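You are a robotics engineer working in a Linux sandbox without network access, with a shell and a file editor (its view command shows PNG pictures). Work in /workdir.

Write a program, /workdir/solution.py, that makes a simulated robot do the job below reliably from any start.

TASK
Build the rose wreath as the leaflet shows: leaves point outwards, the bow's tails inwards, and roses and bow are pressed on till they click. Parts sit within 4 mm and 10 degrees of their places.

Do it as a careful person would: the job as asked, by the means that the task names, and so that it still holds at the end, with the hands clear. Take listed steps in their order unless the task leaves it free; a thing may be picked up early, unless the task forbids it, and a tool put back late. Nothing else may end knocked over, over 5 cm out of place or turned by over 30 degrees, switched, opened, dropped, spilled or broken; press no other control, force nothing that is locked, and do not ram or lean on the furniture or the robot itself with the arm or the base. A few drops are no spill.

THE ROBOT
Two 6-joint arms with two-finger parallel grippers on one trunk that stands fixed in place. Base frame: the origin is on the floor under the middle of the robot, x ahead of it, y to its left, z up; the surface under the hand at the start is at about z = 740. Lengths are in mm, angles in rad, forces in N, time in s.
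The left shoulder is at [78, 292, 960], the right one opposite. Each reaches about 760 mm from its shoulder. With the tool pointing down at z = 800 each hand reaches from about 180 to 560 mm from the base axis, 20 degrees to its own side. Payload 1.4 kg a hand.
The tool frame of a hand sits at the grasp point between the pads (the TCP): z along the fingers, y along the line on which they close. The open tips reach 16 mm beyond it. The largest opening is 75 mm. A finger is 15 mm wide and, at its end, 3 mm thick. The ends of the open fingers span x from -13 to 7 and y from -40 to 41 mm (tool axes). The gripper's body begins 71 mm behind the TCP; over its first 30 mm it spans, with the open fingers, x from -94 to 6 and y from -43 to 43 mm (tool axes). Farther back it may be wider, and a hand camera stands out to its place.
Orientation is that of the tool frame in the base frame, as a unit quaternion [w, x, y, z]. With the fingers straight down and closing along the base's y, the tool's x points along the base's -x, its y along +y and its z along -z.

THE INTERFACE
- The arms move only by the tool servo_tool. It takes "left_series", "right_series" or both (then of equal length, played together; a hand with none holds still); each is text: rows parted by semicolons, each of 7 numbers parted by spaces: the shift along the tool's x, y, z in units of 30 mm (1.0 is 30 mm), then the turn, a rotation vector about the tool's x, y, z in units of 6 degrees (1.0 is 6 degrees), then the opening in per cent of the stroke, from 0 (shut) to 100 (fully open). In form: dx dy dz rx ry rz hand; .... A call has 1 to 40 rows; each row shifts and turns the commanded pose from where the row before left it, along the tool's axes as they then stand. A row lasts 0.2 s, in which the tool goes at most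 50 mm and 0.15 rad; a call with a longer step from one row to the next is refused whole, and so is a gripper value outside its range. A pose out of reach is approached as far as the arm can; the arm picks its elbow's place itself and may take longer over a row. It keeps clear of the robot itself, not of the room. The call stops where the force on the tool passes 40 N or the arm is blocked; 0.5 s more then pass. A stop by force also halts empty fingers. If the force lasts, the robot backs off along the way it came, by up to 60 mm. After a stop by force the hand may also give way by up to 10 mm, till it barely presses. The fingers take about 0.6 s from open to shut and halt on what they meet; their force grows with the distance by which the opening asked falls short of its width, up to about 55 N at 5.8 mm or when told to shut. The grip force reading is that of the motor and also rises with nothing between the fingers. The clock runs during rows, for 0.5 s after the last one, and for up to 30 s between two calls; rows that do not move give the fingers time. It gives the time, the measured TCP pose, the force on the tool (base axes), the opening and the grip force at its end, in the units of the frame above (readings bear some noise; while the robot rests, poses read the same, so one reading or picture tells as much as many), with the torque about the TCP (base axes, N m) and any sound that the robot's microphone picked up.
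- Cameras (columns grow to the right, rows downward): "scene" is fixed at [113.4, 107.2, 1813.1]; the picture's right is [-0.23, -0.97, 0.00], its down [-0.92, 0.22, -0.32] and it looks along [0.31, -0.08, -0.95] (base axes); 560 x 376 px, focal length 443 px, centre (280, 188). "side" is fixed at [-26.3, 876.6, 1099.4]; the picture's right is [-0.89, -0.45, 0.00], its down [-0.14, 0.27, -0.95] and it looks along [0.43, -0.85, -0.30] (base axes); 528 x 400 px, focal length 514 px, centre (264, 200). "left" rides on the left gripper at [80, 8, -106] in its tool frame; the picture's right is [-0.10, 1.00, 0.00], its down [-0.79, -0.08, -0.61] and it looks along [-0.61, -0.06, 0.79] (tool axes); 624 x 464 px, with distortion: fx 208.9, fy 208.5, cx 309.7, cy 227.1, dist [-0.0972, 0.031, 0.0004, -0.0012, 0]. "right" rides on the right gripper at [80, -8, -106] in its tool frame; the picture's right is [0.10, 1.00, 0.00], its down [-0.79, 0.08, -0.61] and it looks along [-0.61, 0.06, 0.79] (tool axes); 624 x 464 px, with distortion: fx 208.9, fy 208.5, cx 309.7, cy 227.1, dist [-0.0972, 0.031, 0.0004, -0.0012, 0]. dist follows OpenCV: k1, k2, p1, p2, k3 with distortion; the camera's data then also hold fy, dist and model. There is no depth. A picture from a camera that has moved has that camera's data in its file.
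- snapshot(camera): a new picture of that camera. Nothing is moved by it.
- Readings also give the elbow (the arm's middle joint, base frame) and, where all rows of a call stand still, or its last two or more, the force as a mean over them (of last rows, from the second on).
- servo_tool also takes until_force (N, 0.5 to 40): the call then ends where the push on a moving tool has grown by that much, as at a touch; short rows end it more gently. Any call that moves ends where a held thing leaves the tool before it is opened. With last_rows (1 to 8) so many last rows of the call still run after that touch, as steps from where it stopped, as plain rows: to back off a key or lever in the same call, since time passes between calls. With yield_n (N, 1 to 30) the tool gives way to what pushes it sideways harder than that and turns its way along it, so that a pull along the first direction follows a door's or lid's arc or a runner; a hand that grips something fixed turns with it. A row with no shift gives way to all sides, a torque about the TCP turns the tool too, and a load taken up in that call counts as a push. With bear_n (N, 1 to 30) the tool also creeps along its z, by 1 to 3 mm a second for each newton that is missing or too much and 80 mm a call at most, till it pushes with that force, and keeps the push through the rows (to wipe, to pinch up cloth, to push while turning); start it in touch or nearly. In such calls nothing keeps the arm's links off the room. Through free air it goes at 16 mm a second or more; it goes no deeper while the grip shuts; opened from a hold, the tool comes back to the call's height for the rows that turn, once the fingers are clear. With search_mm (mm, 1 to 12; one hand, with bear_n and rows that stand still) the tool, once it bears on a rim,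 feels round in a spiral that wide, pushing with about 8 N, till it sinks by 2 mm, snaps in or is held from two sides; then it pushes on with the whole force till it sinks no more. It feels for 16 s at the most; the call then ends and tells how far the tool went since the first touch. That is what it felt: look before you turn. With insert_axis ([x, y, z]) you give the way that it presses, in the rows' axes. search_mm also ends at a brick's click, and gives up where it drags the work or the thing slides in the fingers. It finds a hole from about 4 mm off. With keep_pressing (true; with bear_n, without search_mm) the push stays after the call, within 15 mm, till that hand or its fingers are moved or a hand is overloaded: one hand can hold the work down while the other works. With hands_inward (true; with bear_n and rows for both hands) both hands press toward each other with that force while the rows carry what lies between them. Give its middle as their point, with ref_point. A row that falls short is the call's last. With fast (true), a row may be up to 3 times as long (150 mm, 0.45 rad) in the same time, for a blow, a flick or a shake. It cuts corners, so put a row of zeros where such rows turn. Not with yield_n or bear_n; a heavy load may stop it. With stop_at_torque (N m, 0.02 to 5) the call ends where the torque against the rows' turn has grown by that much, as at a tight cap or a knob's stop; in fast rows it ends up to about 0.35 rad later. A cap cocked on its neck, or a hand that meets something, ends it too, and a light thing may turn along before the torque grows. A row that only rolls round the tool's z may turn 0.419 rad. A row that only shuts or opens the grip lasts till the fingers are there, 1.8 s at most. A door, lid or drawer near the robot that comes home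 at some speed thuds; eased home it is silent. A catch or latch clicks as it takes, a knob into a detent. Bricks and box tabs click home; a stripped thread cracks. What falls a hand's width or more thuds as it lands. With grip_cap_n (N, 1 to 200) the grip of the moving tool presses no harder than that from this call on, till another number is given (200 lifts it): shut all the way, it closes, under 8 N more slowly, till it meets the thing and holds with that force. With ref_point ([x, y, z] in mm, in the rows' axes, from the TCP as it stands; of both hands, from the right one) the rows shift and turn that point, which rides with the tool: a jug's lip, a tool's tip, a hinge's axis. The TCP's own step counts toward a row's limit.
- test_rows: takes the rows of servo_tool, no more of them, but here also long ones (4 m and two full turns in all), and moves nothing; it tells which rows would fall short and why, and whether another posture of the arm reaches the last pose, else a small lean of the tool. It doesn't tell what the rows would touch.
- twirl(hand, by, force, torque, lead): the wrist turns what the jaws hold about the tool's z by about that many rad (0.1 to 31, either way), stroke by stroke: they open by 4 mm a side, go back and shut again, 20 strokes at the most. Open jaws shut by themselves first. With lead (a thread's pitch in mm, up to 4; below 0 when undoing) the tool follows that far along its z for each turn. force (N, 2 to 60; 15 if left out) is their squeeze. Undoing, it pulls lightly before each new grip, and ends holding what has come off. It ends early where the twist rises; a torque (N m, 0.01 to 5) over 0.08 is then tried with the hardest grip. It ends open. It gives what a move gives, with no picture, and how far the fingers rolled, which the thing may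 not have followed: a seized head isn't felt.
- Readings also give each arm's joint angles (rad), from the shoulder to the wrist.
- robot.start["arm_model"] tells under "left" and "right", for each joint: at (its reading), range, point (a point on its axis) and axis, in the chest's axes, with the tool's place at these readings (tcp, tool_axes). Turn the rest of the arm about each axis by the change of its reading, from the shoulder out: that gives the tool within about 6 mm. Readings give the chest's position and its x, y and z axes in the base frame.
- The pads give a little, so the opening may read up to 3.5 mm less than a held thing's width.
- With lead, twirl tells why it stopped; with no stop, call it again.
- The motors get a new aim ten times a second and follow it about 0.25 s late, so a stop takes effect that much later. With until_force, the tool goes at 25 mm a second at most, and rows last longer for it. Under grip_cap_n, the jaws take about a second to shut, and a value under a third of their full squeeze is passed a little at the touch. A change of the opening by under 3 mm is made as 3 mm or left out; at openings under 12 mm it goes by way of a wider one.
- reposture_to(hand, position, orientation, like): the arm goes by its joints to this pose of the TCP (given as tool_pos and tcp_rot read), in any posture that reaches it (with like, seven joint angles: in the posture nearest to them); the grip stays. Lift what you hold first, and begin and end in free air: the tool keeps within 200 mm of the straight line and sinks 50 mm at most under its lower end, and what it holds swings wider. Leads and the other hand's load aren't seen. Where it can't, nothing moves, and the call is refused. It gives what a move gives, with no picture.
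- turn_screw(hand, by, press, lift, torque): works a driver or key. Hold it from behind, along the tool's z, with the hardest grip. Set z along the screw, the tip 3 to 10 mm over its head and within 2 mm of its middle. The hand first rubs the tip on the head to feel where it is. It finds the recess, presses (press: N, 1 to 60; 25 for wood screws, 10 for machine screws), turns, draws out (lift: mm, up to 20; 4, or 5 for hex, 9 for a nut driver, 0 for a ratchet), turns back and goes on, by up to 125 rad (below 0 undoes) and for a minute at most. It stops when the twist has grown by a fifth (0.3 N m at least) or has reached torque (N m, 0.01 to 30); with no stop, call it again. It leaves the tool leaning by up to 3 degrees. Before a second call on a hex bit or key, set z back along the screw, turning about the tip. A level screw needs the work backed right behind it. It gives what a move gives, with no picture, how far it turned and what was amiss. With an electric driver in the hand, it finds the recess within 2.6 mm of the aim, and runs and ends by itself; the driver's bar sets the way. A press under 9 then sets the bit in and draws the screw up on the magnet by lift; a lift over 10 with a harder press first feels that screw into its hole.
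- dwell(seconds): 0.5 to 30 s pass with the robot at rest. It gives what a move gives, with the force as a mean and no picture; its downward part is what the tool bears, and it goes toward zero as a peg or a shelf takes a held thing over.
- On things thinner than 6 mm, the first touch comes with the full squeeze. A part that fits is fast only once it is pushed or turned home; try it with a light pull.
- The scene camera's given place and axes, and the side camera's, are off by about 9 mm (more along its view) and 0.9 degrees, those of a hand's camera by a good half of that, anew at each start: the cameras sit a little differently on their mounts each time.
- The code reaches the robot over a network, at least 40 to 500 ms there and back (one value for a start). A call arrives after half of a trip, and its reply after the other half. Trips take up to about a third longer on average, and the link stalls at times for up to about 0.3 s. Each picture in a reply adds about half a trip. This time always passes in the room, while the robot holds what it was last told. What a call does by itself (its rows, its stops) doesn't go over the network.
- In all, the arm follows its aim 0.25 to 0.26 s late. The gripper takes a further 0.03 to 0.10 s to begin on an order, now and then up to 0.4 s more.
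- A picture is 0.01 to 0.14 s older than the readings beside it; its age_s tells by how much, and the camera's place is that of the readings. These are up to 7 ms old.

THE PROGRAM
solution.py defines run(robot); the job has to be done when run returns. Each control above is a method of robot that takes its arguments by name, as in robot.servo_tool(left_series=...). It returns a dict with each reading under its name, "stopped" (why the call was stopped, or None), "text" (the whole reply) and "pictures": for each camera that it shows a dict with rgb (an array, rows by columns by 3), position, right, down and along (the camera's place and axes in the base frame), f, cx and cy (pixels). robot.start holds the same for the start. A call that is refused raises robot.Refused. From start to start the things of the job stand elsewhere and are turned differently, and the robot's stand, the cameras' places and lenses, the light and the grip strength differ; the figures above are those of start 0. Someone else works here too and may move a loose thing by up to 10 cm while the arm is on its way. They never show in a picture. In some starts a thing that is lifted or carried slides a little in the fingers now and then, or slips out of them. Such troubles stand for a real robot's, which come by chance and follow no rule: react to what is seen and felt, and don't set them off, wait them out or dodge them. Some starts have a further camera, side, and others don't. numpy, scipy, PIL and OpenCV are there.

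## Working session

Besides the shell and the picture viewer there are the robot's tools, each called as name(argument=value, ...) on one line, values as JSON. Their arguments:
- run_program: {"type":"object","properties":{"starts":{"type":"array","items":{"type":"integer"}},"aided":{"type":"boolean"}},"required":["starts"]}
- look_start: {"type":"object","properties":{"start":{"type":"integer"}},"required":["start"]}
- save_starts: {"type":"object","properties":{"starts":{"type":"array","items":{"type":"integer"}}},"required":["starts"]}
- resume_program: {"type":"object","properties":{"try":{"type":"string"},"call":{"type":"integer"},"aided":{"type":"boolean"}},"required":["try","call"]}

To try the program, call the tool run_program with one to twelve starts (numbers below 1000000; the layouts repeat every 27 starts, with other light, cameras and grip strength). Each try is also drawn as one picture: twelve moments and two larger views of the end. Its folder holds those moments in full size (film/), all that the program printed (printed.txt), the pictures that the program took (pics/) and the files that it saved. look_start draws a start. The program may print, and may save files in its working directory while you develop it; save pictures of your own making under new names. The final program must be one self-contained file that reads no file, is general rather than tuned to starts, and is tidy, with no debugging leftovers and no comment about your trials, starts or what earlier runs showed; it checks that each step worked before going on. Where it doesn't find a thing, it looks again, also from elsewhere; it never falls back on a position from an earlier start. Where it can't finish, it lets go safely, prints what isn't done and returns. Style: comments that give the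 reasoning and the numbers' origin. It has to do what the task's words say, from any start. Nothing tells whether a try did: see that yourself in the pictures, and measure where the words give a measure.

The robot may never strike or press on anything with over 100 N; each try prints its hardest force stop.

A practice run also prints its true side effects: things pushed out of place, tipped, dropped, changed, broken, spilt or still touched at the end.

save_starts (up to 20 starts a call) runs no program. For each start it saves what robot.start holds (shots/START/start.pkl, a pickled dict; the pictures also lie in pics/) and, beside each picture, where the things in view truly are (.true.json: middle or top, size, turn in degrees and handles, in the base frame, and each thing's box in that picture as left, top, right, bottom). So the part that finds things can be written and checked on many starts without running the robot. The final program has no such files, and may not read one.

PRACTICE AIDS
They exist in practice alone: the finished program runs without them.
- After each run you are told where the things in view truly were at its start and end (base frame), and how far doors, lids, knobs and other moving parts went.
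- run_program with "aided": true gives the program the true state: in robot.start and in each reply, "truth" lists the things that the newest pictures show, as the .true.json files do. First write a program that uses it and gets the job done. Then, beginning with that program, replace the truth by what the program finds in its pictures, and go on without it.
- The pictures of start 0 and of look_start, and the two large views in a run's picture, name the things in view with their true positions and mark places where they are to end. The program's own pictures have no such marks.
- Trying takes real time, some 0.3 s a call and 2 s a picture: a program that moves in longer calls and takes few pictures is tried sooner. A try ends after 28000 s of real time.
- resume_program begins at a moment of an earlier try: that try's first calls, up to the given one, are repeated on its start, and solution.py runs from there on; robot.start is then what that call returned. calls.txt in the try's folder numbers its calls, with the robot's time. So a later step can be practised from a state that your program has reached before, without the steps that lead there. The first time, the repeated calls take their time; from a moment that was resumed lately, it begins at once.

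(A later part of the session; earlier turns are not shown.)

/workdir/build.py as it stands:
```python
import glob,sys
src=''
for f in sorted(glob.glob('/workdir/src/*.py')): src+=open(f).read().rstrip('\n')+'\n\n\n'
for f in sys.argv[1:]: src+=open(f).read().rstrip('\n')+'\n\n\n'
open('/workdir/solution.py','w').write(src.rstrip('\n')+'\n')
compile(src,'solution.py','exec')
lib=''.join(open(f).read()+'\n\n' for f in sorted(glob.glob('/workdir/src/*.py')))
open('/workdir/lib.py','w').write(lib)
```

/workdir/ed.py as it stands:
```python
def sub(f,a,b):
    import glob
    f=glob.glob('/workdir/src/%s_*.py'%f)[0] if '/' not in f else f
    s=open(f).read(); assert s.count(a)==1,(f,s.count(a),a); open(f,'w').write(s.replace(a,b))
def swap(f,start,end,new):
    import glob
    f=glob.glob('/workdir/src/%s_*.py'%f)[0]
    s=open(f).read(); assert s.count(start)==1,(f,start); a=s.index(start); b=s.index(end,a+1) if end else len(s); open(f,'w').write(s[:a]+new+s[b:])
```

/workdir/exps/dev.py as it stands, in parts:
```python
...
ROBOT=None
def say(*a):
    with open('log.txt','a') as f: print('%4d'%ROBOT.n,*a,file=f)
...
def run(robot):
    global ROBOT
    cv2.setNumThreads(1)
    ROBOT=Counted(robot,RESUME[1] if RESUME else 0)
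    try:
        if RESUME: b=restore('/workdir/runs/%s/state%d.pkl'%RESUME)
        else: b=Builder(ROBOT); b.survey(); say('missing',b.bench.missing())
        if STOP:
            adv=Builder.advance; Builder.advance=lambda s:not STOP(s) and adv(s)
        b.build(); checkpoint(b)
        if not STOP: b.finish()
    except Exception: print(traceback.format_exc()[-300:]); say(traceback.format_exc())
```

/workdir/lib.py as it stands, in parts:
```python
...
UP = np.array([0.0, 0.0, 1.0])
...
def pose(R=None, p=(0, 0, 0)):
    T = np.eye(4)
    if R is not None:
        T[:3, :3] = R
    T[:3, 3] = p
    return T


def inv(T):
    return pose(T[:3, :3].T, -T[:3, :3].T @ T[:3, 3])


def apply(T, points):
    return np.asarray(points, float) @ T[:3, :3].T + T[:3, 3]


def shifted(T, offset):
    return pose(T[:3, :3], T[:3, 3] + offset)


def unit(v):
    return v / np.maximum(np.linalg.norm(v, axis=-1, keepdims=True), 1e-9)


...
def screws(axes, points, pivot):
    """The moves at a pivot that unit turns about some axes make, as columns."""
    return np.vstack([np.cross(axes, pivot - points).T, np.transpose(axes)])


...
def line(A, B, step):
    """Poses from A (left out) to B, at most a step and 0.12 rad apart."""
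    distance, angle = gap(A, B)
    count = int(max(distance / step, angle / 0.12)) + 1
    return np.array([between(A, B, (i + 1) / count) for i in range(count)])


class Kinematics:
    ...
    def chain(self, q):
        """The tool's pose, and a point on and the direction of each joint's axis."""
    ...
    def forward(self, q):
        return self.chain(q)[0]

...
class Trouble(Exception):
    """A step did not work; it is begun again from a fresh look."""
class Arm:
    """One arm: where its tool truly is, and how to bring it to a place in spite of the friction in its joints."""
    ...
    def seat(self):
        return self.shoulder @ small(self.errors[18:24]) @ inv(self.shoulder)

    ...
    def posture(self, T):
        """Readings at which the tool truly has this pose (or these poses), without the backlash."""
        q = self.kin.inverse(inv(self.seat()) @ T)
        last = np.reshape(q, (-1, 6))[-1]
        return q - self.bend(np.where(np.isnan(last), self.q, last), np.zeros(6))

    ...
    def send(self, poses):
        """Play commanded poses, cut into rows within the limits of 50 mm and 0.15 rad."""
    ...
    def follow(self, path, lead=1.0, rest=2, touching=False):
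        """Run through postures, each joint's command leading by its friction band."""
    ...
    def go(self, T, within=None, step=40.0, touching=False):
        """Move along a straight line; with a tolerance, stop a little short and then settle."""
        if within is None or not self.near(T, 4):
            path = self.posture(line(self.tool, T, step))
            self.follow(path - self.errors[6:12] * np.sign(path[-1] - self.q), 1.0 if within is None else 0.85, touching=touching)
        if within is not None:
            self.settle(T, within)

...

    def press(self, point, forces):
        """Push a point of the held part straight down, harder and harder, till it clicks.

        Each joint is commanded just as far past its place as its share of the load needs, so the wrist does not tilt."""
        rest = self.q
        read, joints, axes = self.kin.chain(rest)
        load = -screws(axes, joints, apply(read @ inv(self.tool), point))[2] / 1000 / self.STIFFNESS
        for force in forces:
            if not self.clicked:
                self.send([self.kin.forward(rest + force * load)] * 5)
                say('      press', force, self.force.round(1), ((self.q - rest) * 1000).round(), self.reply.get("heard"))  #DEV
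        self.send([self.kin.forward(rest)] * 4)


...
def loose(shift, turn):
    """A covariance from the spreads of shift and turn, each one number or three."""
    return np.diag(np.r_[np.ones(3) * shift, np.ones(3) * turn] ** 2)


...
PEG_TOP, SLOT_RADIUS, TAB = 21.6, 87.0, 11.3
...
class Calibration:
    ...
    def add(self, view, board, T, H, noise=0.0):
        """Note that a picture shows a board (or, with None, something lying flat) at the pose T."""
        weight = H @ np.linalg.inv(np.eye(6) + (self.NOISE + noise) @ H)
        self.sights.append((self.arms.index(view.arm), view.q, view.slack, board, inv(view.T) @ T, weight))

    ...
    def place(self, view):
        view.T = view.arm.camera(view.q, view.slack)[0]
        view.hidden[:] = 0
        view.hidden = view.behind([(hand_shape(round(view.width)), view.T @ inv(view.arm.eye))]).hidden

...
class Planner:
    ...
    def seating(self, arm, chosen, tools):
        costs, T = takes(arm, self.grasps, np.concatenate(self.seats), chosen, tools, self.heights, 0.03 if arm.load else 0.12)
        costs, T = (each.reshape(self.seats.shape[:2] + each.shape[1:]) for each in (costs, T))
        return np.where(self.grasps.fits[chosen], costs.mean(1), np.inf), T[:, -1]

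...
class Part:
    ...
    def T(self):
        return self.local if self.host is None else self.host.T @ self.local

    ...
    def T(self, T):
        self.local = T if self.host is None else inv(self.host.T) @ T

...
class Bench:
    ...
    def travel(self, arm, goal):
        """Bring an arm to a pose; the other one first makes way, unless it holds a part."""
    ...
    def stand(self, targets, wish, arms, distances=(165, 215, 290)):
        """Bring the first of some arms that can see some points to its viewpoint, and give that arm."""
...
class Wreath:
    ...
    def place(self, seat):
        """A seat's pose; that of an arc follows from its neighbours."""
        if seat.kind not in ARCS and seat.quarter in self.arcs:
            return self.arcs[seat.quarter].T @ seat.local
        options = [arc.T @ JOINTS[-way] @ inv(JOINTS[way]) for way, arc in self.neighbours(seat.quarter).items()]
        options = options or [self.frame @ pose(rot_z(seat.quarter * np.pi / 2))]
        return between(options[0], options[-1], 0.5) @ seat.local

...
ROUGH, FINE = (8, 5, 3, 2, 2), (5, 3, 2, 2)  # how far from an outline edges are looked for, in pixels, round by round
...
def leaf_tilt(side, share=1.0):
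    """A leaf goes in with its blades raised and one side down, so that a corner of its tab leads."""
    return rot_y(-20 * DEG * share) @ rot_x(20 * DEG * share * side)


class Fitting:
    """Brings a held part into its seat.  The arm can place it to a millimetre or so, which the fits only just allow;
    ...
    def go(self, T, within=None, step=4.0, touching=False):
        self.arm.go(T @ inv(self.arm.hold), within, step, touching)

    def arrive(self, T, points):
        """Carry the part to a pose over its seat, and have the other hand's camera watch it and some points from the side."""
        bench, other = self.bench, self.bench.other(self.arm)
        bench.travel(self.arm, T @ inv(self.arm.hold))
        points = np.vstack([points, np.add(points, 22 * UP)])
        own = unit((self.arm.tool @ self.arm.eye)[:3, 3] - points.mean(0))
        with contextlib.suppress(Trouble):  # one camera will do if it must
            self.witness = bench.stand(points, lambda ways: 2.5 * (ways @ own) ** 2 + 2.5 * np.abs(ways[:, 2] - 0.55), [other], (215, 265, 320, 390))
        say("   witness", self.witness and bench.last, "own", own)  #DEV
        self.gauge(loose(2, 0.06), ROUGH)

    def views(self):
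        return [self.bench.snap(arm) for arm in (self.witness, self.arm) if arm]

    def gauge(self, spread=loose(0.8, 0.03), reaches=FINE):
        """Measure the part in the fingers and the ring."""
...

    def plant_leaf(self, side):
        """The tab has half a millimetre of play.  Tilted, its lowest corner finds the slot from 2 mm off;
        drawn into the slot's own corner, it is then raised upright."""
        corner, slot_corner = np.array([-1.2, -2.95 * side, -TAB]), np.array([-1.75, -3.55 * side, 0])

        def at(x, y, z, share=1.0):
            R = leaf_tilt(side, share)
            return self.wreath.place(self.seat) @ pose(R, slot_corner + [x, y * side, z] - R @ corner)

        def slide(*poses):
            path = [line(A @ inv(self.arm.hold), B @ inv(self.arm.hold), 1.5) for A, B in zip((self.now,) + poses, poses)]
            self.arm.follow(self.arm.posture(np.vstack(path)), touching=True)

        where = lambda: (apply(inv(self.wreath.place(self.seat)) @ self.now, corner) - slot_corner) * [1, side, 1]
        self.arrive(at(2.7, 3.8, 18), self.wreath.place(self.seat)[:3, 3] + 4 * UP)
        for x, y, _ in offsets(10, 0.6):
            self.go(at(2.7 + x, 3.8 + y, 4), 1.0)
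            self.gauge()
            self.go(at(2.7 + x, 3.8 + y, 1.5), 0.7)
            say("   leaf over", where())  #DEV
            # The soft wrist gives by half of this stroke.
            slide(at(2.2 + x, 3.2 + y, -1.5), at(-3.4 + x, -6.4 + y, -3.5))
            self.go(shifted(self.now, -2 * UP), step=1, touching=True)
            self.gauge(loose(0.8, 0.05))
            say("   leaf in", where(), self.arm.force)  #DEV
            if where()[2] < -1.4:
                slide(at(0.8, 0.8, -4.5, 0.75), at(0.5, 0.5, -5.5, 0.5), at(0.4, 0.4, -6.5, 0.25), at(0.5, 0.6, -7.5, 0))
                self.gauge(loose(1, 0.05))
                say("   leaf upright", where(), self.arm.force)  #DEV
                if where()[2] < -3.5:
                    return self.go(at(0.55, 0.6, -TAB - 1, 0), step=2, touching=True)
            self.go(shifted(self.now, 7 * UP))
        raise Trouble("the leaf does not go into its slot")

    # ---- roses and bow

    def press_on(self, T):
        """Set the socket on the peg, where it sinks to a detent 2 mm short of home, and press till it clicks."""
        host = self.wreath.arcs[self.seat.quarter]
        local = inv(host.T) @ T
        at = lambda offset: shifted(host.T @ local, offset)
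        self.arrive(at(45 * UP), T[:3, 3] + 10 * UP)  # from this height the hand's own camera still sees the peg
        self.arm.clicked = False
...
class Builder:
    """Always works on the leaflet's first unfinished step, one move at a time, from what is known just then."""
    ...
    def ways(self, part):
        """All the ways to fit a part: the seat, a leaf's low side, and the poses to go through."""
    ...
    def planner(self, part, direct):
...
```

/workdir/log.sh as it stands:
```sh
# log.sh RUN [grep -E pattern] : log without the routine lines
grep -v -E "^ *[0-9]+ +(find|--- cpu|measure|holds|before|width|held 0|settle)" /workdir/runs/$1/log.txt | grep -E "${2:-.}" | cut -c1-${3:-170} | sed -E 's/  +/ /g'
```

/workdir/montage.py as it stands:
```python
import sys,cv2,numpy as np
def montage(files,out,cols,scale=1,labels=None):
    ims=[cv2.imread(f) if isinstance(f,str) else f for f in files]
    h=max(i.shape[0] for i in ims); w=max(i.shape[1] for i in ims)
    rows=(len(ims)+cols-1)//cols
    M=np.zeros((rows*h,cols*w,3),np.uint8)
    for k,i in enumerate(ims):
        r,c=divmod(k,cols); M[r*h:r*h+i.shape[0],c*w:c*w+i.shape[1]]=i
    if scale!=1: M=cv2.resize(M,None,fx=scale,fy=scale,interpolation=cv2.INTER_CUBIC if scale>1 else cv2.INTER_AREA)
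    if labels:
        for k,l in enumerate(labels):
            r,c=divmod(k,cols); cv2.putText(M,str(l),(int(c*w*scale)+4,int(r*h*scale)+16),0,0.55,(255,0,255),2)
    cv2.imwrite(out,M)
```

View /workdir/tmp/seen.png

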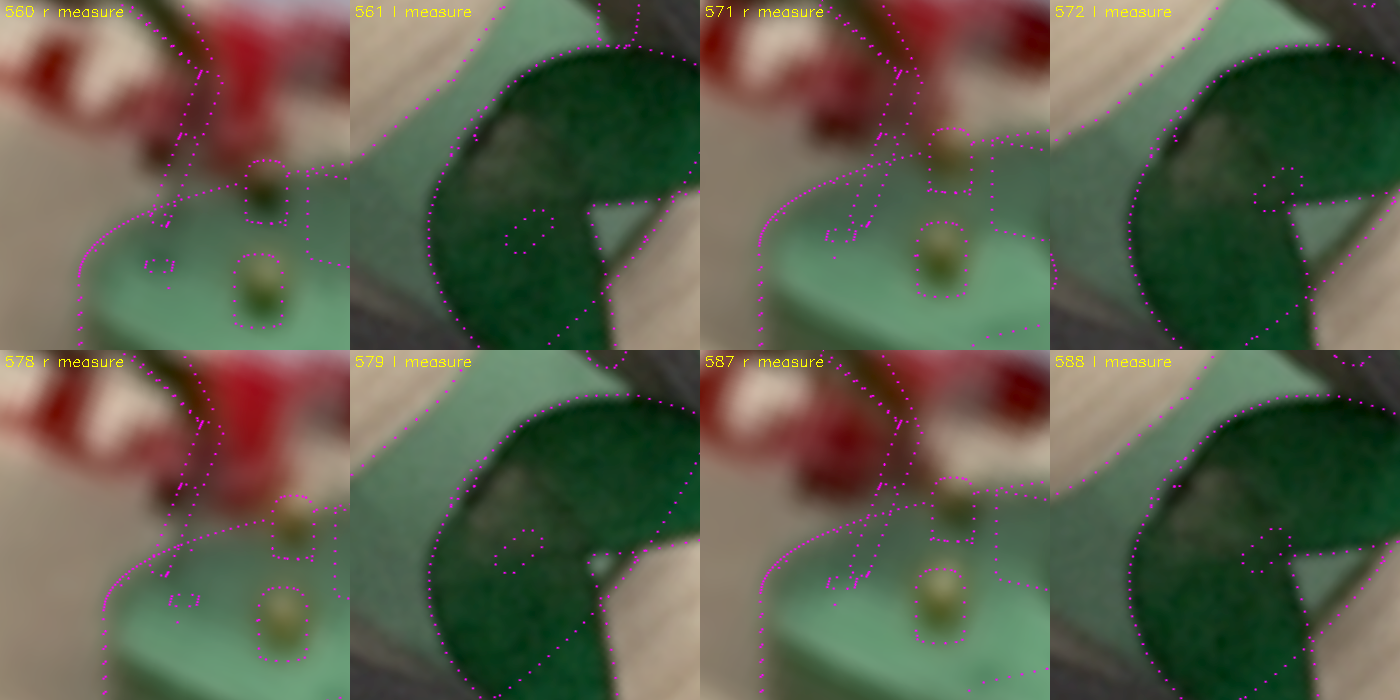

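```bash
cd /workdir && export OMP_NUM_THREADS=1 && head -2 runs/037_start0/calls.txt | cut -c1-100; tail -1 runs/037_start0/calls.txt | cut -c1-100; python3 - <<'E'
from ed import *
swap('b','    def press(self, point, forces):',None,'''    def strain(self, point, force):
        """How far each joint's command has to lie past its place for the hand to push on a point with a force."""
        read, joints, axes = self.kin.chain(self.q)
        return force @ screws(axes, joints, apply(read @ inv(self.tool), point))[:3] / 1000 / self.STIFFNESS

    def press(self, point, forces):
        """Push a point of the held part straight down, harder and harder, till it clicks; strained so, the wrist does not tilt."""
        rest, strain = self.q, self.strain(point, -UP)
        for force in forces:
            if not self.clicked:
                self.send([self.kin.forward(rest + force * strain)] * 5)
                say('      press', force, self.force.round(1), ((self.q - rest) * 1000).round(), self.reply.get("heard"))  #DEV
        self.send([self.kin.forward(rest)] * 4)
''')
E
cat > exps/rig.py <<'E'
def rig_leaf(self, side):
    arm=self.arm; rng=np.random.default_rng(ROBOT.n)
    corner, slot_corner = np.array([-1.2, -2.95 * side, -TAB]), np.array([-1.75, -3.55 * side, 0])
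    def at(x, y, z, share=1.0):
        R = leaf_tilt(side, share)
        return self.wreath.place(self.seat) @ pose(R, slot_corner + [x, y * side, z] - R @ corner)
    def slide(force,*poses,start=None):
        path = [line(A @ inv(arm.hold), B @ inv(arm.hold), 1.0) for A, B in zip((self.now if start is None else start,) + poses, poses)]
        f=self.wreath.place(self.seat)[:3,:3]@(np.array(force)*[1,side,1])
        arm.follow(arm.posture(np.vstack(path))+arm.strain(apply(self.now,corner),f), touching=True)
    where = lambda: (apply(inv(self.wreath.place(self.seat)) @ self.now, corner) - slot_corner) * [1, side, 1]
    def look():
        was=self.wreath.place(self.seat); blind=where()
        self.gauge(loose(0.02,0.001)); d=inv(was)@self.wreath.place(self.seat)
        return '%s z%.1f r%s'%(where(),blind[2],d[:2,3]*[1,side])
    self.bench.travel(arm, at(5.5,3.5,18) @ inv(arm.hold)); self.gauge(loose(2, 0.06), ROUGH)
    for n in range(N):
        F,dx,dy=VARIANTS[n%len(VARIANTS)]
        x,y=5.5,3.5+rng.normal()*0.8
        self.go(at(x,y,5),1.5); self.gauge(); self.go(at(x,y,3),1.0); out=[str(where())]
        self.go(at(x,y,-2.5),step=1.5,touching=True)
        slide((0,0,-F),self.now); out.append(look()); z0=where()[2]
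        slide((-dx,0,-F),at(-0.5,y,z0-1.5)); out.append(look())
        slide((-0.3*dx,-dy,-F),at(where()[0],0,z0-3)); out.append(look())
        p=where()
        slide((0,0,-F),at(p[0],p[1],p[2]-1,0.66),at(p[0]-.3,p[1]-.3,p[2]-2,0.33),at(p[0]-.5,p[1]-.5,p[2]-3,0)); out.append(look())
        say('RIG',(F,dx,dy),'IN ' if where()[2]<z0-3 else 'out',' | '.join(out))
        self.go(shifted(self.now,(6-where()[2]+z0)*UP),step=3)
    raise SystemExit
Fitting.plant_leaf=rig_leaf
E
cat > exps/x.py <<'E'
RESUME=('037_start0',540)
N=12; VARIANTS=[(1.5,0.8,0.8),(3,1.5,1.5),(1.5,1.5,1.5)]
STOP=lambda b:ROBOT.n>900
E
sed -i 's/    except Exception: print/    except SystemExit: pass\n    except Exception: print/' exps/dev.py
python3 build.py exps/dev.py exps/rig.py exps/x.py
```

```text
1 5.2 s servo_tool
2 8.1 s servo_tool
819 1364.9 s snapshot
```

resume_program(try="037_start0", call=540, aided=true)

```text
start 0: the program ran to its end; ended at 1273 s after 197 calls; force stops 0; side effects: wreath sprig4 is still touched; picture: runs/038_start0/film.png
truly, at the start (base frame, mm): looped wreath arc middle [584.0, 93.0, 751.0], turned -84.0 degrees; plain wreath arc middle [593.0, 306.0, 757.0], turned -77.0 degrees; plain wreath arc middle [460.0, 399.0, 765.0], turned -90.0 degrees; plain wreath arc middle [370.0, 463.0, 765.0], turned -108.0 degrees; leaf sprig middle [457.0, 239.0, 742.0], turned 67.0 degrees; leaf sprig middle [477.0, -160.0, 759.0], turned 0.0 degrees; leaf sprig middle [280.0, -104.0, 749.0], turned 7.0 degrees; leaf sprig middle [616.0, -58.0, 742.0], turned 74.0 degrees; leaf sprig middle [603.0, -300.0, 742.0], turned -58.0 degrees; wreath rose middle [343.0, 71.0, 756.0], turned -41.0 degrees; wreath rose middle [365.0, -329.0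, 756.0], turned 51.0 degrees; wreath rose middle [402.0, -160.0, 770.0], turned -90.0 degrees; wreath rose middle [354.0, -253.0, 770.0], turned -13.0 degrees; wreath rose middle [266.0, -32.0, 756.0], turned 49.0 degrees; wreath rose middle [267.0, -286.0, 756.0], turned 55.0 degrees; satin bow middle [298.0, 231.0, 754.0], turned -148.0 degrees
truly, at the end (base frame, mm): looped wreath arc middle [496.0, 76.0, 751.0], turned -98.0 degrees; plain wreath arc middle [343.0, 105.0, 751.0], turned 82.0 degrees; plain wreath arc middle [399.0, 23.0, 751.0], turned 170.0 degrees; plain wreath arc middle [423.0, 161.0, 751.0], turned -11.0 degrees; leaf sprig middle [457.0, 239.0, 742.0], turned 67.0 degrees; leaf sprig middle [477.0, -160.0, 759.0], turned 0.0 degrees; leaf sprig middle [280.0, -104.0, 749.0], turned 7.0 degrees; leaf sprig middle [616.0, -58.0, 742.0], turned 74.0 degrees; leaf sprig middle [302.0, 109.0, 776.0], turned 172.0 degrees; wreath rose middle [370.0, 341.0, 770.0], turned 11.0 degrees; wreath rose middle [365.0, -329.0, 756.0], turned 51.0 degrees; wreath rose middle [402.0, -160.0, 770.0], turned -90.0 degrees; wreath rose middle [354.0, -253.0, 770.0], turned -13.0 degrees; wreath rose middle [266.0, -32.0, 756.0], turned 49.0 degrees; wreath rose middle [267.0, -286.0, 756.0], turned 55.0 degrees; satin bow middle [298.0, 231.0, 754.0], turned -148.0 degrees
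```

```bash
cd /workdir && ./log.sh 038_start0 "RIG|Trace|Error|SETB" 260
```

```text
 564 RIG (1.5, 0.8, 0.8) out [5.3 3.2 2.8] | [ 5.2 1.4 -0.1] z-0.3 r[ 0. -0.4] | [ 0.1 0.9 -0.1] z-0.3 r[-1.3 0.3] | [ 0.2 0.6 -0.3] z-1.2 r[-0.5 -0.7] | [ 0.3 0.1 -0.1] z-0.4 r[-1.1 0.3]
 582 RIG (3, 1.5, 1.5) IN [6.3 3.3 2.8] | [ 4. 2.7 -0.2] z-0.6 r[-0.2 -0.7] | [ 1.3 1.9 -1.4] z-1.7 r[-1.1 -0.2] | [ 1.4 2. -2.1] z-2.7 r[-0.1 -1.8] | [ 1.3 -2.1 -9.1] z-8.1 r[-2.5 -2.7]
 598 RIG (1.5, 1.5, 1.5) IN [4.9 2.8 3.1] | [ 5.8 1.3 -0.1] z-0.1 r[0.5 0.5] | [ 0.7 0.9 -0.8] z-0.9 r[-1.9 -0.3] | [ 1.1 0.6 -1.6] z-2.1 r[-0.4 -1.6] | [ 1.4 -2.3 -6. ] z-5.5 r[-1.7 -0.3]
 613 RIG (1.5, 0.8, 0.8) IN [5. 4.9 3.2] | [6.7 4.6 0.1] z0.0 r[-0.4 -0.6] | [4.7 4. 0.2] z0.1 r[-0.2 -0.4] | [ 2.1 -0.3 -2.7] z-2.7 r[ 0.6 -0.9] | [ 1.6 -1.8 -7.6] z-7.6 r[-1.5 -0.4]
 634 RIG (3, 1.5, 1.5) out [6.6 3.3 2.9] | [7.9 3.5 0.1] z-0.4 r[-0.4 -0.7] | [ 6.6 1.8 -0.1] z-0.2 r[-2. -0.] | [ 6.4 1.6 -0.3] z-0.5 r[-0.2 -1.3] | [6.6 0.7 0. ] z-0.0 r[-0.6 1.7]
 647 RIG (1.5, 1.5, 1.5) IN [4.7 3.8 3.3] | [6.5 4.1 0.1] z-0.2 r[-0.3 -0.7] | [ 1.1 2.8 -0.5] z-0.4 r[-0.9 0.1] | [ 2.4 -0.7 -3. ] z-3.2 r[-0.4 -1.7] | [ 2.1 -2. -7.4] z-7.6 r[-1.2 -0.4]
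 660 RIG (1.5, 0.8, 0.8) out [5.2 3.6 3.3] | [ 6.7 3.8 -0.2] z-0.3 r[-0.1 -0.9] | [6.1 3.9 0. ] z-0.1 r[-0.5 -0.5] | [ 6.1 3.4 -0.1] z-0.5 r[ 0. -1.] | [6.4 2.5 0.1] z-0.1 r[-0.9 1.5]
 674 RIG (3, 1.5, 1.5) out [4.9 3.7 3.4] | [ 7.4 3. -0.1] z-0.5 r[-0.4 -0.5] | [ 6.6 2.9 -0.4] z-0.5 r[-1. -0.2] | [ 6.6 1.8 -0.3] z-0.7 r[ 0.7 -1.2] | [ 6.7 1.1 -0.4] z-0.3 r[-1. 1.4]
 692 RIG (1.5, 1.5, 1.5) IN [5.9 5.8 3. ] | [7.2 5.7 0.1] z-0.2 r[-0.5 -0.3] | [ 1.8 4.4 -0.7] z-0.8 r[-1.1 0.4] | [ 3. 1.3 -3.6] z-4.0 r[-1.1 -2. ] | [ 2.7 -0.2 -7.2] z-7.3 r[-0.7 -0.1]
 709 RIG (1.5, 0.8, 0.8) out [6.6 3.9 3.1] | [ 7.7 2.9 -0. ] z-0.2 r[-0.3 0.3] | [7.1 2.7 0.2] z-0.1 r[-0.6 -0.2] | [ 6.9 2.5 -0.2] z-0.7 r[-0. -0.7] | [ 7.4 1.9 -0.4] z-0.4 r[-1.4 1.2]
 723 RIG (3, 1.5, 1.5) out [5.4 4.8 3.5] | [ 7.8 4.1 -0.2] z-0.7 r[-0.3 -0.4] | [ 7. 4.2 -0.3] z-0.3 r[-0.9 -0.3] | [ 7. 2.5 -0.4] z-1.1 r[ 0.3 -0.9] | [ 7.3 1.7 -0.4] z-0.5 r[-1.1 1.4]
 736 RIG (1.5, 1.5, 1.5) IN [6.1 4.6 2.4] | [ 7.8 4.2 -0.2] z-0.7 r[-0.2 -0.2] | [ 2.2 4.3 -0.9] z-0.8 r[-1.6 0.5] | [ 3.6 0.7 -3.4] z-3.9 r[-0.2 -2.6] | [ 3.1 -0.7 -7.6] z-7.7 r[-0.7 -0.1]
```

```bash
cd /workdir && export OMP_NUM_THREADS=1
python3 - <<'E'
from ed import *
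swap('j','    def plant_leaf(self, side):','    # ---- roses and bow','''    def plant_leaf(self, side):
        """The tab has only half a millimetre of play, but when it is tilted its lowest corner can be drawn into the slot.

        That corner is set down just outside the slot, drawn inwards till it drops in, and drawn along to the slot's end."""
        arm, mirror, bias = self.arm, np.array([1, side, 1]), np.zeros(3)
        corner, slot_corner = np.array([-1.2, -2.95 * side, -TAB]), np.array([-1.75, -3.55 * side, 0])

        def at(x, y, z, share=1.0):
            R = leaf_tilt(side, share)
            return self.wreath.place(self.seat) @ pose(R, slot_corner + ([x, y, z] + bias) * mirror - R @ corner)

        def where(point=None):
            return (apply(inv(self.wreath.place(self.seat)), apply(self.now, corner) if point is None else point) - slot_corner) * mirror - bias

        def draw(force, *poses):
            """The arm is so soft that it takes 6 mm of command for each newton of friction."""
            path = np.vstack([line(A @ inv(arm.hold), B @ inv(arm.hold), 1.0) for A, B in zip((self.now,) + poses, poses)])
            force = self.wreath.place(self.seat)[:3, :3] @ (force * mirror)
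            arm.follow(arm.posture(path) + arm.strain(apply(self.now, corner), force), touching=True)
            self.gauge(loose(0.02, 0.001))
            say("   leaf", force.round(1), where())  #DEV
            return where()

        self.arrive(at(5.5, 3.8, 18))
        for aside in (0, 0, -1.5, 1.5, 0, -3, 3, 0):
            self.go(at(5.5, 3.8 + aside, 5), 1.5)
            self.gauge()
            self.go(at(5.5, 3.8 + aside, 3), 1.0)
            self.go(at(5.5, 3.8 + aside, -2.5), step=1.5, touching=True)
            x, y, z = draw([0, 0, -1.5], self.now)
            # One picture leaves the leaf's distance from the camera in doubt; the touch settles that.
            ray = where() - where((arm.tool @ arm.eye)[:3, 3])
            bias += ray * z / min(ray[2], -0.5 * np.linalg.norm(ray))
            x, y, z = where()
            for pull in (1.6, 2.4, 3.2):
                if z > -0.5 and x > -2:
                    x, y, z = draw([-pull, 0, -1.6], at(-2, 3.5 + aside, -1.5))
            for pull in (1.6, 2.6):
                if z > -2 and x > -3:
                    x, y, z = draw([-0.5, -pull, -1.6], at(x, -0.5, -3))
            if z < -1.2:
                x, y, z = draw([0, 0, -1.6], *(at(x - 0.25 * k, y - 0.25 * k, z - k, 1 - k / 3) for k in (1, 2, 3)))
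            if z < -4:
                self.go(at(x, y, -TAB - 1, 0), step=2, touching=True)
                return
            self.go(shifted(self.now, (5 - z) * UP))
        raise Trouble("the leaf does not go into its slot")

''')
swap('j','    def arrive(self, T, points):','    def views(self):','''    def arrive(self, T, points=None):
        """Carry the part to a pose over its seat, and have the other hand's camera watch it and some points from the side."""
        bench, other = self.bench, self.bench.other(self.arm)
        bench.travel(self.arm, T @ inv(self.arm.hold))
        if points is not None:
            points = np.vstack([points, np.add(points, 22 * UP)])
            own = unit((self.arm.tool @ self.arm.eye)[:3, 3] - points.mean(0))
            with contextlib.suppress(Trouble):  # one camera will do if it must
                self.witness = bench.stand(points, lambda ways: 2.5 * (ways @ own) ** 2 + 2.5 * np.abs(ways[:, 2] - 0.55), [other], (215, 265, 320, 390))
            say("   witness", *(np.round(x, 1) for x in (bench.last if self.witness else [])), "own", own)  #DEV
        self.gauge(loose(2, 0.06), ROUGH)

''')
E
cat > exps/x.py <<'E'
RESUME=('037_start0',540)
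STOP=lambda b:ROBOT.n>1150
E
python3 build.py exps/dev.py exps/x.py
```

```text
(no output)
```

resume_program(try="037_start0", call=540, aided=true)

```text
start 0: the program ran to its end; ended at 1207 s after 158 calls; force stops 0; side effects: wreath right is still touched; picture: runs/039_start0/film.png
truly, at the start (base frame, mm): looped wreath arc middle [584.0, 93.0, 751.0], turned -84.0 degrees; plain wreath arc middle [593.0, 306.0, 757.0], turned -77.0 degrees; plain wreath arc middle [460.0, 399.0, 765.0], turned -90.0 degrees; plain wreath arc middle [370.0, 463.0, 765.0], turned -108.0 degrees; leaf sprig middle [457.0, 239.0, 742.0], turned 67.0 degrees; leaf sprig middle [477.0, -160.0, 759.0], turned 0.0 degrees; leaf sprig middle [280.0, -104.0, 749.0], turned 7.0 degrees; leaf sprig middle [616.0, -58.0, 742.0], turned 74.0 degrees; leaf sprig middle [603.0, -300.0, 742.0], turned -58.0 degrees; wreath rose middle [343.0, 71.0, 756.0], turned -41.0 degrees; wreath rose middle [365.0, -329.0, 756.0], turned 51.0 degrees; wreath rose middle [402.0, -160.0, 770.0], turned -90.0 degrees; wreath rose middle [354.0, -253.0, 770.0], turned -13.0 degrees; wreath rose middle [266.0, -32.0, 756.0], turned 49.0 degrees; wreath rose middle [267.0, -286.0, 756.0], turned 55.0 degrees; satin bow middle [298.0, 231.0, 754.0], turned -148.0 degrees
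truly, at the end (base frame, mm): looped wreath arc middle [501.0, 78.0, 751.0], turned -90.0 degrees; plain wreath arc middle [347.0, 81.0, 751.0], turned 90.0 degrees; plain wreath arc middle [414.0, 10.0, 751.0], turned 180.0 degrees; plain wreath arc middle [417.0, 149.0, 751.0], turned 0.0 degrees; leaf sprig middle [457.0, 239.0, 742.0], turned 67.0 degrees; leaf sprig middle [477.0, -160.0, 759.0], turned 0.0 degrees; leaf sprig middle [280.0, -104.0, 749.0], turned 7.0 degrees; leaf sprig middle [616.0, -58.0, 742.0], turned 74.0 degrees; leaf sprig middle [459.0, 340.0, 756.0], turned 120.0 degrees; wreath rose middle [370.0, 341.0, 770.0], turned 11.0 degrees; wreath rose middle [365.0, -329.0, 756.0], turned 51.0 degrees; wreath rose middle [402.0, -160.0, 770.0], turned -90.0 degrees; wreath rose middle [354.0, -253.0, 770.0], turned -13.0 degrees; wreath rose middle [266.0, -32.0, 756.0], turned 49.0 degrees; wreath rose middle [267.0, -286.0, 756.0], turned 55.0 degrees; satin bow middle [298.0, 231.0, 754.0], turned -148.0 degrees
Setback: the leaf does not go into its slot
  r = _umath_linalg.det(a, signature=signature)
~~^^^^^^^^^^^^^^^^^^^^^^^^
    raise LinAlgError("SVD did not converge")
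numpy.linalg.LinAlgError: SVD did not converge
```

```bash
cd /workdir && grep -v -E "cpu|settle" runs/039_start0/log.txt | cut -c1-170 | sed -E 's/  +/ /g' | sed -E 's/(ring [0-9.]+ \[[^]]*\]).*/\1/' | head -60; tail -22 runs/039_start0/log.txt | grep File
```

```text
 540 BRING 0.1 seat (2, 1) [276.6 75.6 781.6] lean 2 room 0.74
 544 measure [-0.1 0.1 0.6 -0.1 -0. -0.3] [66.] [68.] ring 0.98 [ 0.7 2.1 -1.2]
 550 measure [-0. 0. 0.1 -0. -0. -0. ] [73.] [77.] ring 0.92 [-0.4 -0. 0.1]
 558 measure [-0. -0. 0. 0. -0. 0.] [76.] [79.] ring 0.90 [-0.5 -0.7 -0.2]
 558 leaf [-0. -0. -1.5] [4.2 1.7 0. ]
 560 measure [-0. -0. -0. 0. -0. 0.] [46.] [48.] ring 0.91 [2.9 0.4 0. ]
 560 leaf [ 1.6 0. -1.6] [-0.4 0.1 -0.1]
 562 measure [-0. -0. -0. 0. -0. 0.] [14.] [15.] ring 0.96 [ 2. -1.2 0.1]
 562 leaf [ 2.4 0. -1.6] [-8.1 0.3 0.2]
 567 measure [-0. 0. 0.1 -0. -0. 0. ] [73.] [77.] ring 0.96 [-0.2 0.6 -0.1]
 573 measure [-0. -0. 0. 0. -0. 0.] [76.] [79.] ring 0.88 [ 1. -0.5 0.1]
 573 leaf [-0. 0. -1.5] [6.2 3.1 0.1]
 575 measure [-0. -0. -0. 0. -0. 0.] [48.] [51.] ring 0.94 [ 1.5 0.1 -0.2]
 575 leaf [ 1.6 0. -1.6] [-0.9 -0.3 0. ]
 577 measure [-0. -0. -0. -0. 0. -0.] [31.] [39.] ring 0.95 [ 0.2 -0.2 0. ]
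 577 leaf [ 2.4 0. -1.6] [-15. 1.6 0.3]
 581 measure [-0. 0. 0.1 -0. -0. 0. ] [74.] [77.] ring 0.95 [ 0.1 0.1 -0. ]
 588 measure [-0. -0. 0. 0. -0. 0.] [74.] [77.] ring 0.87 [-0.9 -1.3 0.1]
 588 leaf [ 0. 0. -1.5] [ 3.2 0.3 -0.4]
 590 measure [-0. -0. -0. 0. -0. 0.] [35.] [37.] ring 0.95 [ 2.9 1.2 -0.1]
 590 leaf [ 1.6 0. -1.6] [-2.7 -0.2 0.6]
 592 measure [-0. 0. -0. -0. -0. 0.] [44.] [46.] ring 0.96 [ 0. 1.9 -0.3]
 592 leaf [ 0.5 1.6 -1.6] [-3.2 -1. 0.5]
 596 measure [-0. 0. 0.1 -0. -0. 0.1] [80.] [83.] ring 0.97 [ 0.1 -1.5 0.4]
 606 measure [-0. -0. 0. 0. -0. 0.] [76.] [79.] ring 0.95 [-1. -1.4 -0.1]
 606 leaf [ 0. 0. -1.5] [3.8 3. 0. ]
 608 measure [-0. -0. -0. 0. -0. 0.] [49.] [51.] ring 0.96 [4.1 0.6 0.3]
 608 leaf [ 1.6 -0. -1.6] [0.5 1.4 0. ]
 610 measure [-0. -0. -0. -0. 0. -0.] [25.] [32.] ring 0.96 [ 3.2 0. -0. ]
 610 leaf [ 2.4 -0. -1.6] [-11.1 4.5 0.9]
 616 measure [-0. 0. 0. -0. -0. 0.1] [73.] [77.] ring 0.98 [ 0.1 0.4 -0.3]
 624 measure [-0. -0. 0. 0. -0. 0.] [76.] [79.] ring 0.95 [-0.3 -0.3 0. ]
 624 leaf [ 0. 0. -1.5] [5.2 3.6 0.7]
 626 measure [-0. -0. -0. 0. -0. 0.] [35.] [37.] ring 0.96 [ 1.1 -0.2 0.1]
 626 leaf [ 1.6 -0. -1.6] [-4.8 -0.1 0.1]
 630 measure [-0. 0. 0. -0. -0. 0.] [76.] [79.] ring 0.93 [ 0.1 -0.4 0. ]
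 637 measure [-0. -0. 0. 0. 0. 0.] [76.] [79.] ring 0.88 [ 0.1 -0.1 0. ]
 637 leaf [ 0. 0. -1.5] [ 4.6 -1.5 0.1]
 639 measure [-0. -0. -0. 0. -0. 0.] [35.] [37.] ring 0.94 [ 0.3 0.1 -0. ]
 639 leaf [ 1.6 -0. -1.6] [-4.9 -4.9 0. ]
 643 measure [ 0. 0. 0. 0. -0. 0.] [76.] [79.] ring 0.96 [ 0.4 -0.4 0.1]
 650 measure [-0. -0. 0. 0. -0. 0.] [80.] [83.] ring 0.96 [-1.4 -1.8 -0.1]
 650 leaf [-0. 0. -1.5] [ 3.9 5.2 -0.2]
 652 measure [-0. 0. -0. -0. -0. 0.] [54.] [55.] ring 0.95 [2.1 1.3 0. ]
 652 leaf [ 1.6 -0. -1.6] [-0.2 4.7 0. ]
 654 measure [-0. -0. -0. -0. 0. -0.] [28.] [37.] ring 0.94 [0.2 0.5 0.1]
 654 leaf [ 2.4 -0.1 -1.6] [-14.5 4. 0.3]
 658 measure [-0. 0. 0. -0. -0. 0.1] [76.] [79.] ring 0.96 [ 0.7 -0.2 -0.1]
 664 measure [ 0. -0. 0. 0. 0. 0.] [86.] [89.] ring 0.92 [ 0.1 0.4 -0. ]
 664 leaf [ 0. 0. -1.5] [8.1 3. 0.1]
 666 measure [-0. 0. -0. -0. -0. 0.] [49.] [51.] ring 0.96 [-0. -0.5 0.1]
 666 leaf [ 1.6 -0. -1.6] [-3.1 -0.5 -0.1]
 667 SETBACK the leaf does not go into its slot
 667 BRING 5.5 seat None [439.8 355.8 773.5] lean 36 room 0.71
 675 FETCH leaf [ 466. -159.8 758.4] tilt 3
 683 plan 3.7 left grip 0 cost 1.8 lean 30 room -0.03 at [ 467.2 -156.1 756.9]
 689 before [-0.5 -3.4 0.5] [70.] [195.]
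 698 Traceback (most recent call last):
 File "solution.py", line 2297, in run
 b.build(); checkpoint(b)
  File "solution.py", line 345, in settle
  File "solution.py", line 338, in near
  File "solution.py", line 75, in gap
  File "solution.py", line 30, in rotvec
  File "scipy/spatial/transform/_rotation.pyx", line 1159, in scipy.spatial.transform._rotation.Rotation.from_matrix
```

```bash
cd /workdir && export OMP_NUM_THREADS=1 && cat > exps/rig.py <<'E'
def rig_leaf(self, side):
    arm=self.arm; rng=np.random.default_rng(ROBOT.n)
    corner, slot_corner = np.array([-1.2, -2.95 * side, -TAB]), np.array([-1.75, -3.55 * side, 0])
    def at(x, y, z, share=1.0):
        R = leaf_tilt(side, share)
        return self.wreath.place(self.seat) @ pose(R, slot_corner + [x, y * side, z] - R @ corner)
    where = lambda: (apply(inv(self.wreath.place(self.seat)) @ self.now, corner) - slot_corner) * [1, side, 1]
    def slide(*poses):
        path = [line(A @ inv(arm.hold), B @ inv(arm.hold), 1.0) for A, B in zip(poses, poses[1:])]
        arm.follow(arm.posture(np.vstack(path)), touching=True)
    def look():
        self.gauge(loose(0.02,0.001)); d=inv(was)@self.wreath.place(self.seat)
        return '%.1f %.1f %.1f r%.1f'%(*where(),d[0,3])
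    self.bench.travel(arm, at(5.5,3.5,18) @ inv(arm.hold)); self.gauge(loose(2, 0.06), ROUGH)
    R=self.wreath.place(self.seat)[:3,:3]*[1,side,1]; read,joints,axes=arm.kin.chain(arm.q); J=R.T@screws(axes,joints,apply(read@arm.hold,corner))[:3]
    say('RIG C',(J/arm.STIFFNESS/1000@J.T).ravel())
    for y,dz in LINES:
        x=6
        self.go(at(x,y,5),1.5); self.gauge(); self.go(at(x,y,3),1.0); was=self.wreath.place(self.seat)
        ref=at(x,y,-dz); slide(self.now,ref); out=[look()]
        for k in range(9):
            new=shifted(ref,-2.2*R[:,0]); slide(ref,new); ref=new; out.append(look())
            if where()[0]<-3: break
        say('RIG',y,dz,' | '.join(out))
        self.go(shifted(self.now,(6-where()[2])*UP),step=3)
    raise SystemExit
Fitting.plant_leaf=rig_leaf
E
cat > exps/x.py <<'E'
RESUME=('037_start0',540)
LINES=[(3.5,3.5),(1.5,3.5),(5.5,3.5),(-0.5,3.5),(7.5,3.5),(3.5,2),(3.5,5)]
STOP=lambda b:ROBOT.n>900
E
python3 build.py exps/dev.py exps/rig.py exps/x.py
```

```text
(no output)
```

resume_program(try="037_start0", call=540, aided=true)

```text
start 0: the program ran to its end; ended at 1194 s after 189 calls; force stops 0; side effects: wreath sprig4 is still touched; picture: runs/040_start0/film.png
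truly, at the start (base frame, mm): looped wreath arc middle [584.0, 93.0, 751.0], turned -84.0 degrees; plain wreath arc middle [593.0, 306.0, 757.0], turned -77.0 degrees; plain wreath arc middle [460.0, 399.0, 765.0], turned -90.0 degrees; plain wreath arc middle [370.0, 463.0, 765.0], turned -108.0 degrees; leaf sprig middle [457.0, 239.0, 742.0], turned 67.0 degrees; leaf sprig middle [477.0, -160.0, 759.0], turned 0.0 degrees; leaf sprig middle [280.0, -104.0, 749.0], turned 7.0 degrees; leaf sprig middle [616.0, -58.0, 742.0], turned 74.0 degrees; leaf sprig middle [603.0, -300.0, 742.0], turned -58.0 degrees; wreath rose middle [343.0, 71.0, 756.0], turned -41.0 degrees; wreath rose middle [365.0, -329.0, 756.0], turned 51.0 degrees; wreath rose middle [402.0, -160.0, 770.0], turned -90.0 degrees; wreath rose middle [354.0, -253.0, 770.0], turned -13.0 degrees; wreath rose middle [266.0, -32.0, 756.0], turned 49.0 degrees; wreath rose middle [267.0, -286.0, 756.0], turned 55.0 degrees; satin bow middle [298.0, 231.0, 754.0], turned -148.0 degrees
truly, at the end (base frame, mm): looped wreath arc middle [499.0, 78.0, 751.0], turned -89.0 degrees; plain wreath arc middle [344.0, 79.0, 751.0], turned 91.0 degrees; plain wreath arc middle [413.0, 9.0, 751.0], turned -179.0 degrees; plain wreath arc middle [414.0, 148.0, 751.0], turned 1.0 degrees; leaf sprig middle [457.0, 239.0, 742.0], turned 67.0 degrees; leaf sprig middle [477.0, -160.0, 759.0], turned 0.0 degrees; leaf sprig middle [280.0, -104.0, 749.0], turned 7.0 degrees; leaf sprig middle [616.0, -58.0, 742.0], turned 74.0 degrees; leaf sprig middle [314.0, 85.0, 782.0], turned 179.0 degrees; wreath rose middle [370.0, 341.0, 770.0], turned 11.0 degrees; wreath rose middle [365.0, -329.0, 756.0], turned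 51.0 degrees; wreath rose middle [402.0, -160.0, 770.0], turned -90.0 degrees; wreath rose middle [354.0, -253.0, 770.0], turned -13.0 degrees; wreath rose middle [266.0, -32.0, 756.0], turned 49.0 degrees; wreath rose middle [267.0, -286.0, 756.0], turned 55.0 degrees; satin bow middle [298.0, 231.0, 754.0], turned -148.0 degrees
```

```bash
cd /workdir && ./log.sh 040_start0 "RIG|Trace|Error|SETB" 300
```

```text
 544 RIG C [ 5.8 -0.4 -0.2 -0.4 4.6 2.2 -0.2 2.2 2.6]
 586 RIG 3.5 3.5 4.4 4.1 0.3 r-0.2 | 3.8 4.3 0.1 r0.6 | 1.5 3.8 -1.5 r0.7 | 1.3 3.6 -1.1 r-0.2 | 1.2 3.7 -0.7 r-0.7 | 1.0 3.4 -0.7 r-1.3 | 0.8 3.1 -0.6 r-2.6 | 0.6 3.1 -0.6 r-3.8 | -0.4 3.9 0.3 r-6.1 | -6.5 3.1 0.4 r-6.3
 608 RIG 1.5 3.5 6.1 0.0 0.5 r-0.6 | 6.1 0.2 0.6 r-0.6 | 5.8 0.3 0.6 r-0.8 | 5.5 0.3 0.6 r-0.8 | -0.4 2.0 0.7 r-0.8 | -1.4 2.1 0.5 r-1.0 | -4.1 0.6 0.5 r-0.9
 629 RIG 5.5 3.5 5.7 4.8 0.5 r-0.1 | 5.7 5.2 0.7 r-0.0 | 3.9 3.7 0.6 r-0.1 | 0.1 5.4 0.2 r-0.2 | 0.0 5.5 0.2 r-0.2 | -0.5 4.9 0.7 r-1.1 | -3.5 4.6 0.7 r-1.2
 653 RIG -0.5 3.5 4.8 0.0 0.6 r0.1 | 4.8 0.0 0.8 r0.4 | 4.4 0.1 0.6 r0.4 | 2.7 -0.9 0.6 r0.3 | 1.0 -1.4 0.6 r0.1 | -2.5 -2.6 0.6 r0.3 | -3.0 -2.9 0.6 r0.2 | -9.0 -1.7 1.1 r1.0
 681 RIG 7.5 3.5 5.4 8.0 0.6 r0.1 | 5.3 8.2 0.6 r0.4 | 5.0 8.2 0.6 r0.3 | 4.5 7.9 0.4 r0.3 | 0.4 7.2 0.1 r0.4 | 0.3 7.2 0.2 r0.3 | 0.2 6.9 0.1 r-1.5 | -0.1 6.8 0.3 r-2.4 | -3.5 6.8 0.6 r-2.6
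 700 RIG 3.5 2 4.2 3.9 0.6 r0.2 | 4.2 4.3 0.7 r0.7 | 1.5 4.2 -0.7 r0.6 | 1.3 4.5 -0.7 r0.5 | -0.5 4.8 0.9 r0.5 | -4.0 4.1 0.7 r0.7
 728 RIG 3.5 5 5.6 3.5 0.5 r-0.5 | 5.7 3.8 0.6 r0.1 | 5.6 3.9 0.7 r-0.3 | 5.3 4.1 0.6 r-0.4 | 4.9 4.0 0.6 r-0.4 | 3.7 4.2 0.3 r-0.9 | 0.6 4.5 -0.2 r-1.1 | 0.6 4.3 0.0 r-1.3 | 0.4 4.4 -0.1 r-2.1 | -0.2 4.2 0.2 r-5.1
```

```bash
cd /workdir && export OMP_NUM_THREADS=1 && cat > exps/rig.py <<'E'
def rig_leaf(self, side):
    arm=self.arm; rng=np.random.default_rng(ROBOT.n)
    corner, slot_corner = np.array([-1.2, -2.95 * side, -TAB]), np.array([-1.75, -3.55 * side, 0])
    def at(x, y, z, share=1.0):
        R = leaf_tilt(side, share*tilt/20)
        return self.wreath.place(self.seat) @ pose(R, slot_corner + [x, y * side, z] - R @ corner)
    where = lambda: (apply(inv(self.wreath.place(self.seat)) @ self.now, corner) - slot_corner) * [1, side, 1]
    def slide(f0,f1,*poses):
        path = np.vstack([line(A @ inv(arm.hold), B @ inv(arm.hold), 0.7) for A, B in zip(poses, poses[1:])])
        s0,s1=(arm.strain(apply(self.now,corner),self.wreath.place(self.seat)[:3,:3]@(np.array(f)*[1,side,1])) for f in (f0,f1))
        arm.follow(arm.posture(path)+np.linspace(s0,s1,len(path)+1)[1:], touching=True)
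    def look():
        self.gauge(loose(0.02,0.001))
        return '%.1f %.1f %.1f'%tuple(where())
    tilt=20
    self.bench.travel(arm, at(2,3.5,18) @ inv(arm.hold)); self.gauge(loose(2, 0.06), ROUGH)
    for x,tilt,f in TRIES:
        y=3.6
        self.go(at(x,y,4.5),1.5); self.gauge(); self.go(at(x,y,2.5),0.8); out=['%.1f %.1f'%tuple(where()[:2])]
        a=at(x,y,-2); slide((0,0,0),(0,0,0),self.now,a)
        b=at(x-0.9,y-2.5,-3.2); slide((0,0,0),f,a,b); out.append(look())
        slide(f,f,b,*(at(x-0.9-.2*k,y-2.5-.2*k,-3.2-0.6*k,1-k/3) for k in (1,2,3))); out.append(look())
        say('RIG',self.seat.quarter,side,x,tilt,f,'IN ' if where()[2]<-3 else 'out',' | '.join(out))
        self.go(shifted(self.now,(5-where()[2])*UP),step=3)
    self.go(shifted(self.now,20*UP))
def rig_bring(self,arm,kind):
    ways,pl=self.planner(arm.load,True)
    costs,_=pl.seating(arm,np.array([arm.grasp]),inv(arm.hold)[None]); say('RIG ways',costs.ravel())
    for i in WAYS(costs.ravel()): rig_leaf(Fitting(self.wreath,arm,ways[i][0]),ways[i][1])
    raise SystemExit
Builder.bring=rig_bring
E
cat > exps/x.py <<'E'
RESUME=('037_start0',540)
TRIES=[(x,t,f) for t,f in ((20,(-.6,-.6,-2.5)),(28,(-.4,-.4,-2.5))) for x in (0,1,2,3,4)]
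def WAYS(c): ok=np.flatnonzero(c<2); return [ok[0],ok[len(ok)//2],ok[-1]]
STOP=lambda b:ROBOT.n>1900
E
python3 build.py exps/dev.py exps/rig.py exps/x.py
```

```text
(no output)
```

resume_program(try="037_start0", call=540, aided=true)

```text
start 0: the program ran to its end; ended at 2208 s after 711 calls; force stops 0; side effects: wreath sprig4 is still touched; picture: runs/041_start0/film.png
truly, at the start (base frame, mm): looped wreath arc middle [584.0, 93.0, 751.0], turned -84.0 degrees; plain wreath arc middle [593.0, 306.0, 757.0], turned -77.0 degrees; plain wreath arc middle [460.0, 399.0, 765.0], turned -90.0 degrees; plain wreath arc middle [370.0, 463.0, 765.0], turned -108.0 degrees; leaf sprig middle [457.0, 239.0, 742.0], turned 67.0 degrees; leaf sprig middle [477.0, -160.0, 759.0], turned 0.0 degrees; leaf sprig middle [280.0, -104.0, 749.0], turned 7.0 degrees; leaf sprig middle [616.0, -58.0, 742.0], turned 74.0 degrees; leaf sprig middle [603.0, -300.0, 742.0], turned -58.0 degrees; wreath rose middle [343.0, 71.0, 756.0], turned -41.0 degrees; wreath rose middle [365.0, -329.0, 756.0], turned 51.0 degrees; wreath rose middle [402.0, -160.0, 770.0], turned -90.0 degrees; wreath rose middle [354.0, -253.0, 770.0], turned -13.0 degrees; wreath rose middle [266.0, -32.0, 756.0], turned 49.0 degrees; wreath rose middle [267.0, -286.0, 756.0], turned 55.0 degrees; satin bow middle [298.0, 231.0, 754.0], turned -148.0 degrees
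truly, at the end (base frame, mm): looped wreath arc middle [469.0, 56.0, 751.0], turned -100.0 degrees; plain wreath arc middle [311.0, 85.0, 751.0], turned 84.0 degrees; plain wreath arc middle [370.0, 4.0, 751.0], turned 171.0 degrees; plain wreath arc middle [399.0, 143.0, 751.0], turned -13.0 degrees; leaf sprig middle [457.0, 239.0, 742.0], turned 67.0 degrees; leaf sprig middle [477.0, -160.0, 759.0], turned 0.0 degrees; leaf sprig middle [280.0, -104.0, 749.0], turned 7.0 degrees; leaf sprig middle [616.0, -58.0, 742.0], turned 74.0 degrees; leaf sprig middle [277.0, 103.0, 797.0], turned 167.0 degrees; wreath rose middle [370.0, 341.0, 770.0], turned 11.0 degrees; wreath rose middle [365.0, -329.0, 756.0], turned 51.0 degrees; wreath rose middle [402.0, -160.0, 770.0], turned -90.0 degrees; wreath rose middle [354.0, -253.0, 770.0], turned -13.0 degrees; wreath rose middle [266.0, -32.0, 756.0], turned 49.0 degrees; wreath rose middle [267.0, -286.0, 756.0], turned 55.0 degrees; satin bow middle [298.0, 231.0, 754.0], turned -148.0 degrees
Setback: the wreath has moved
```

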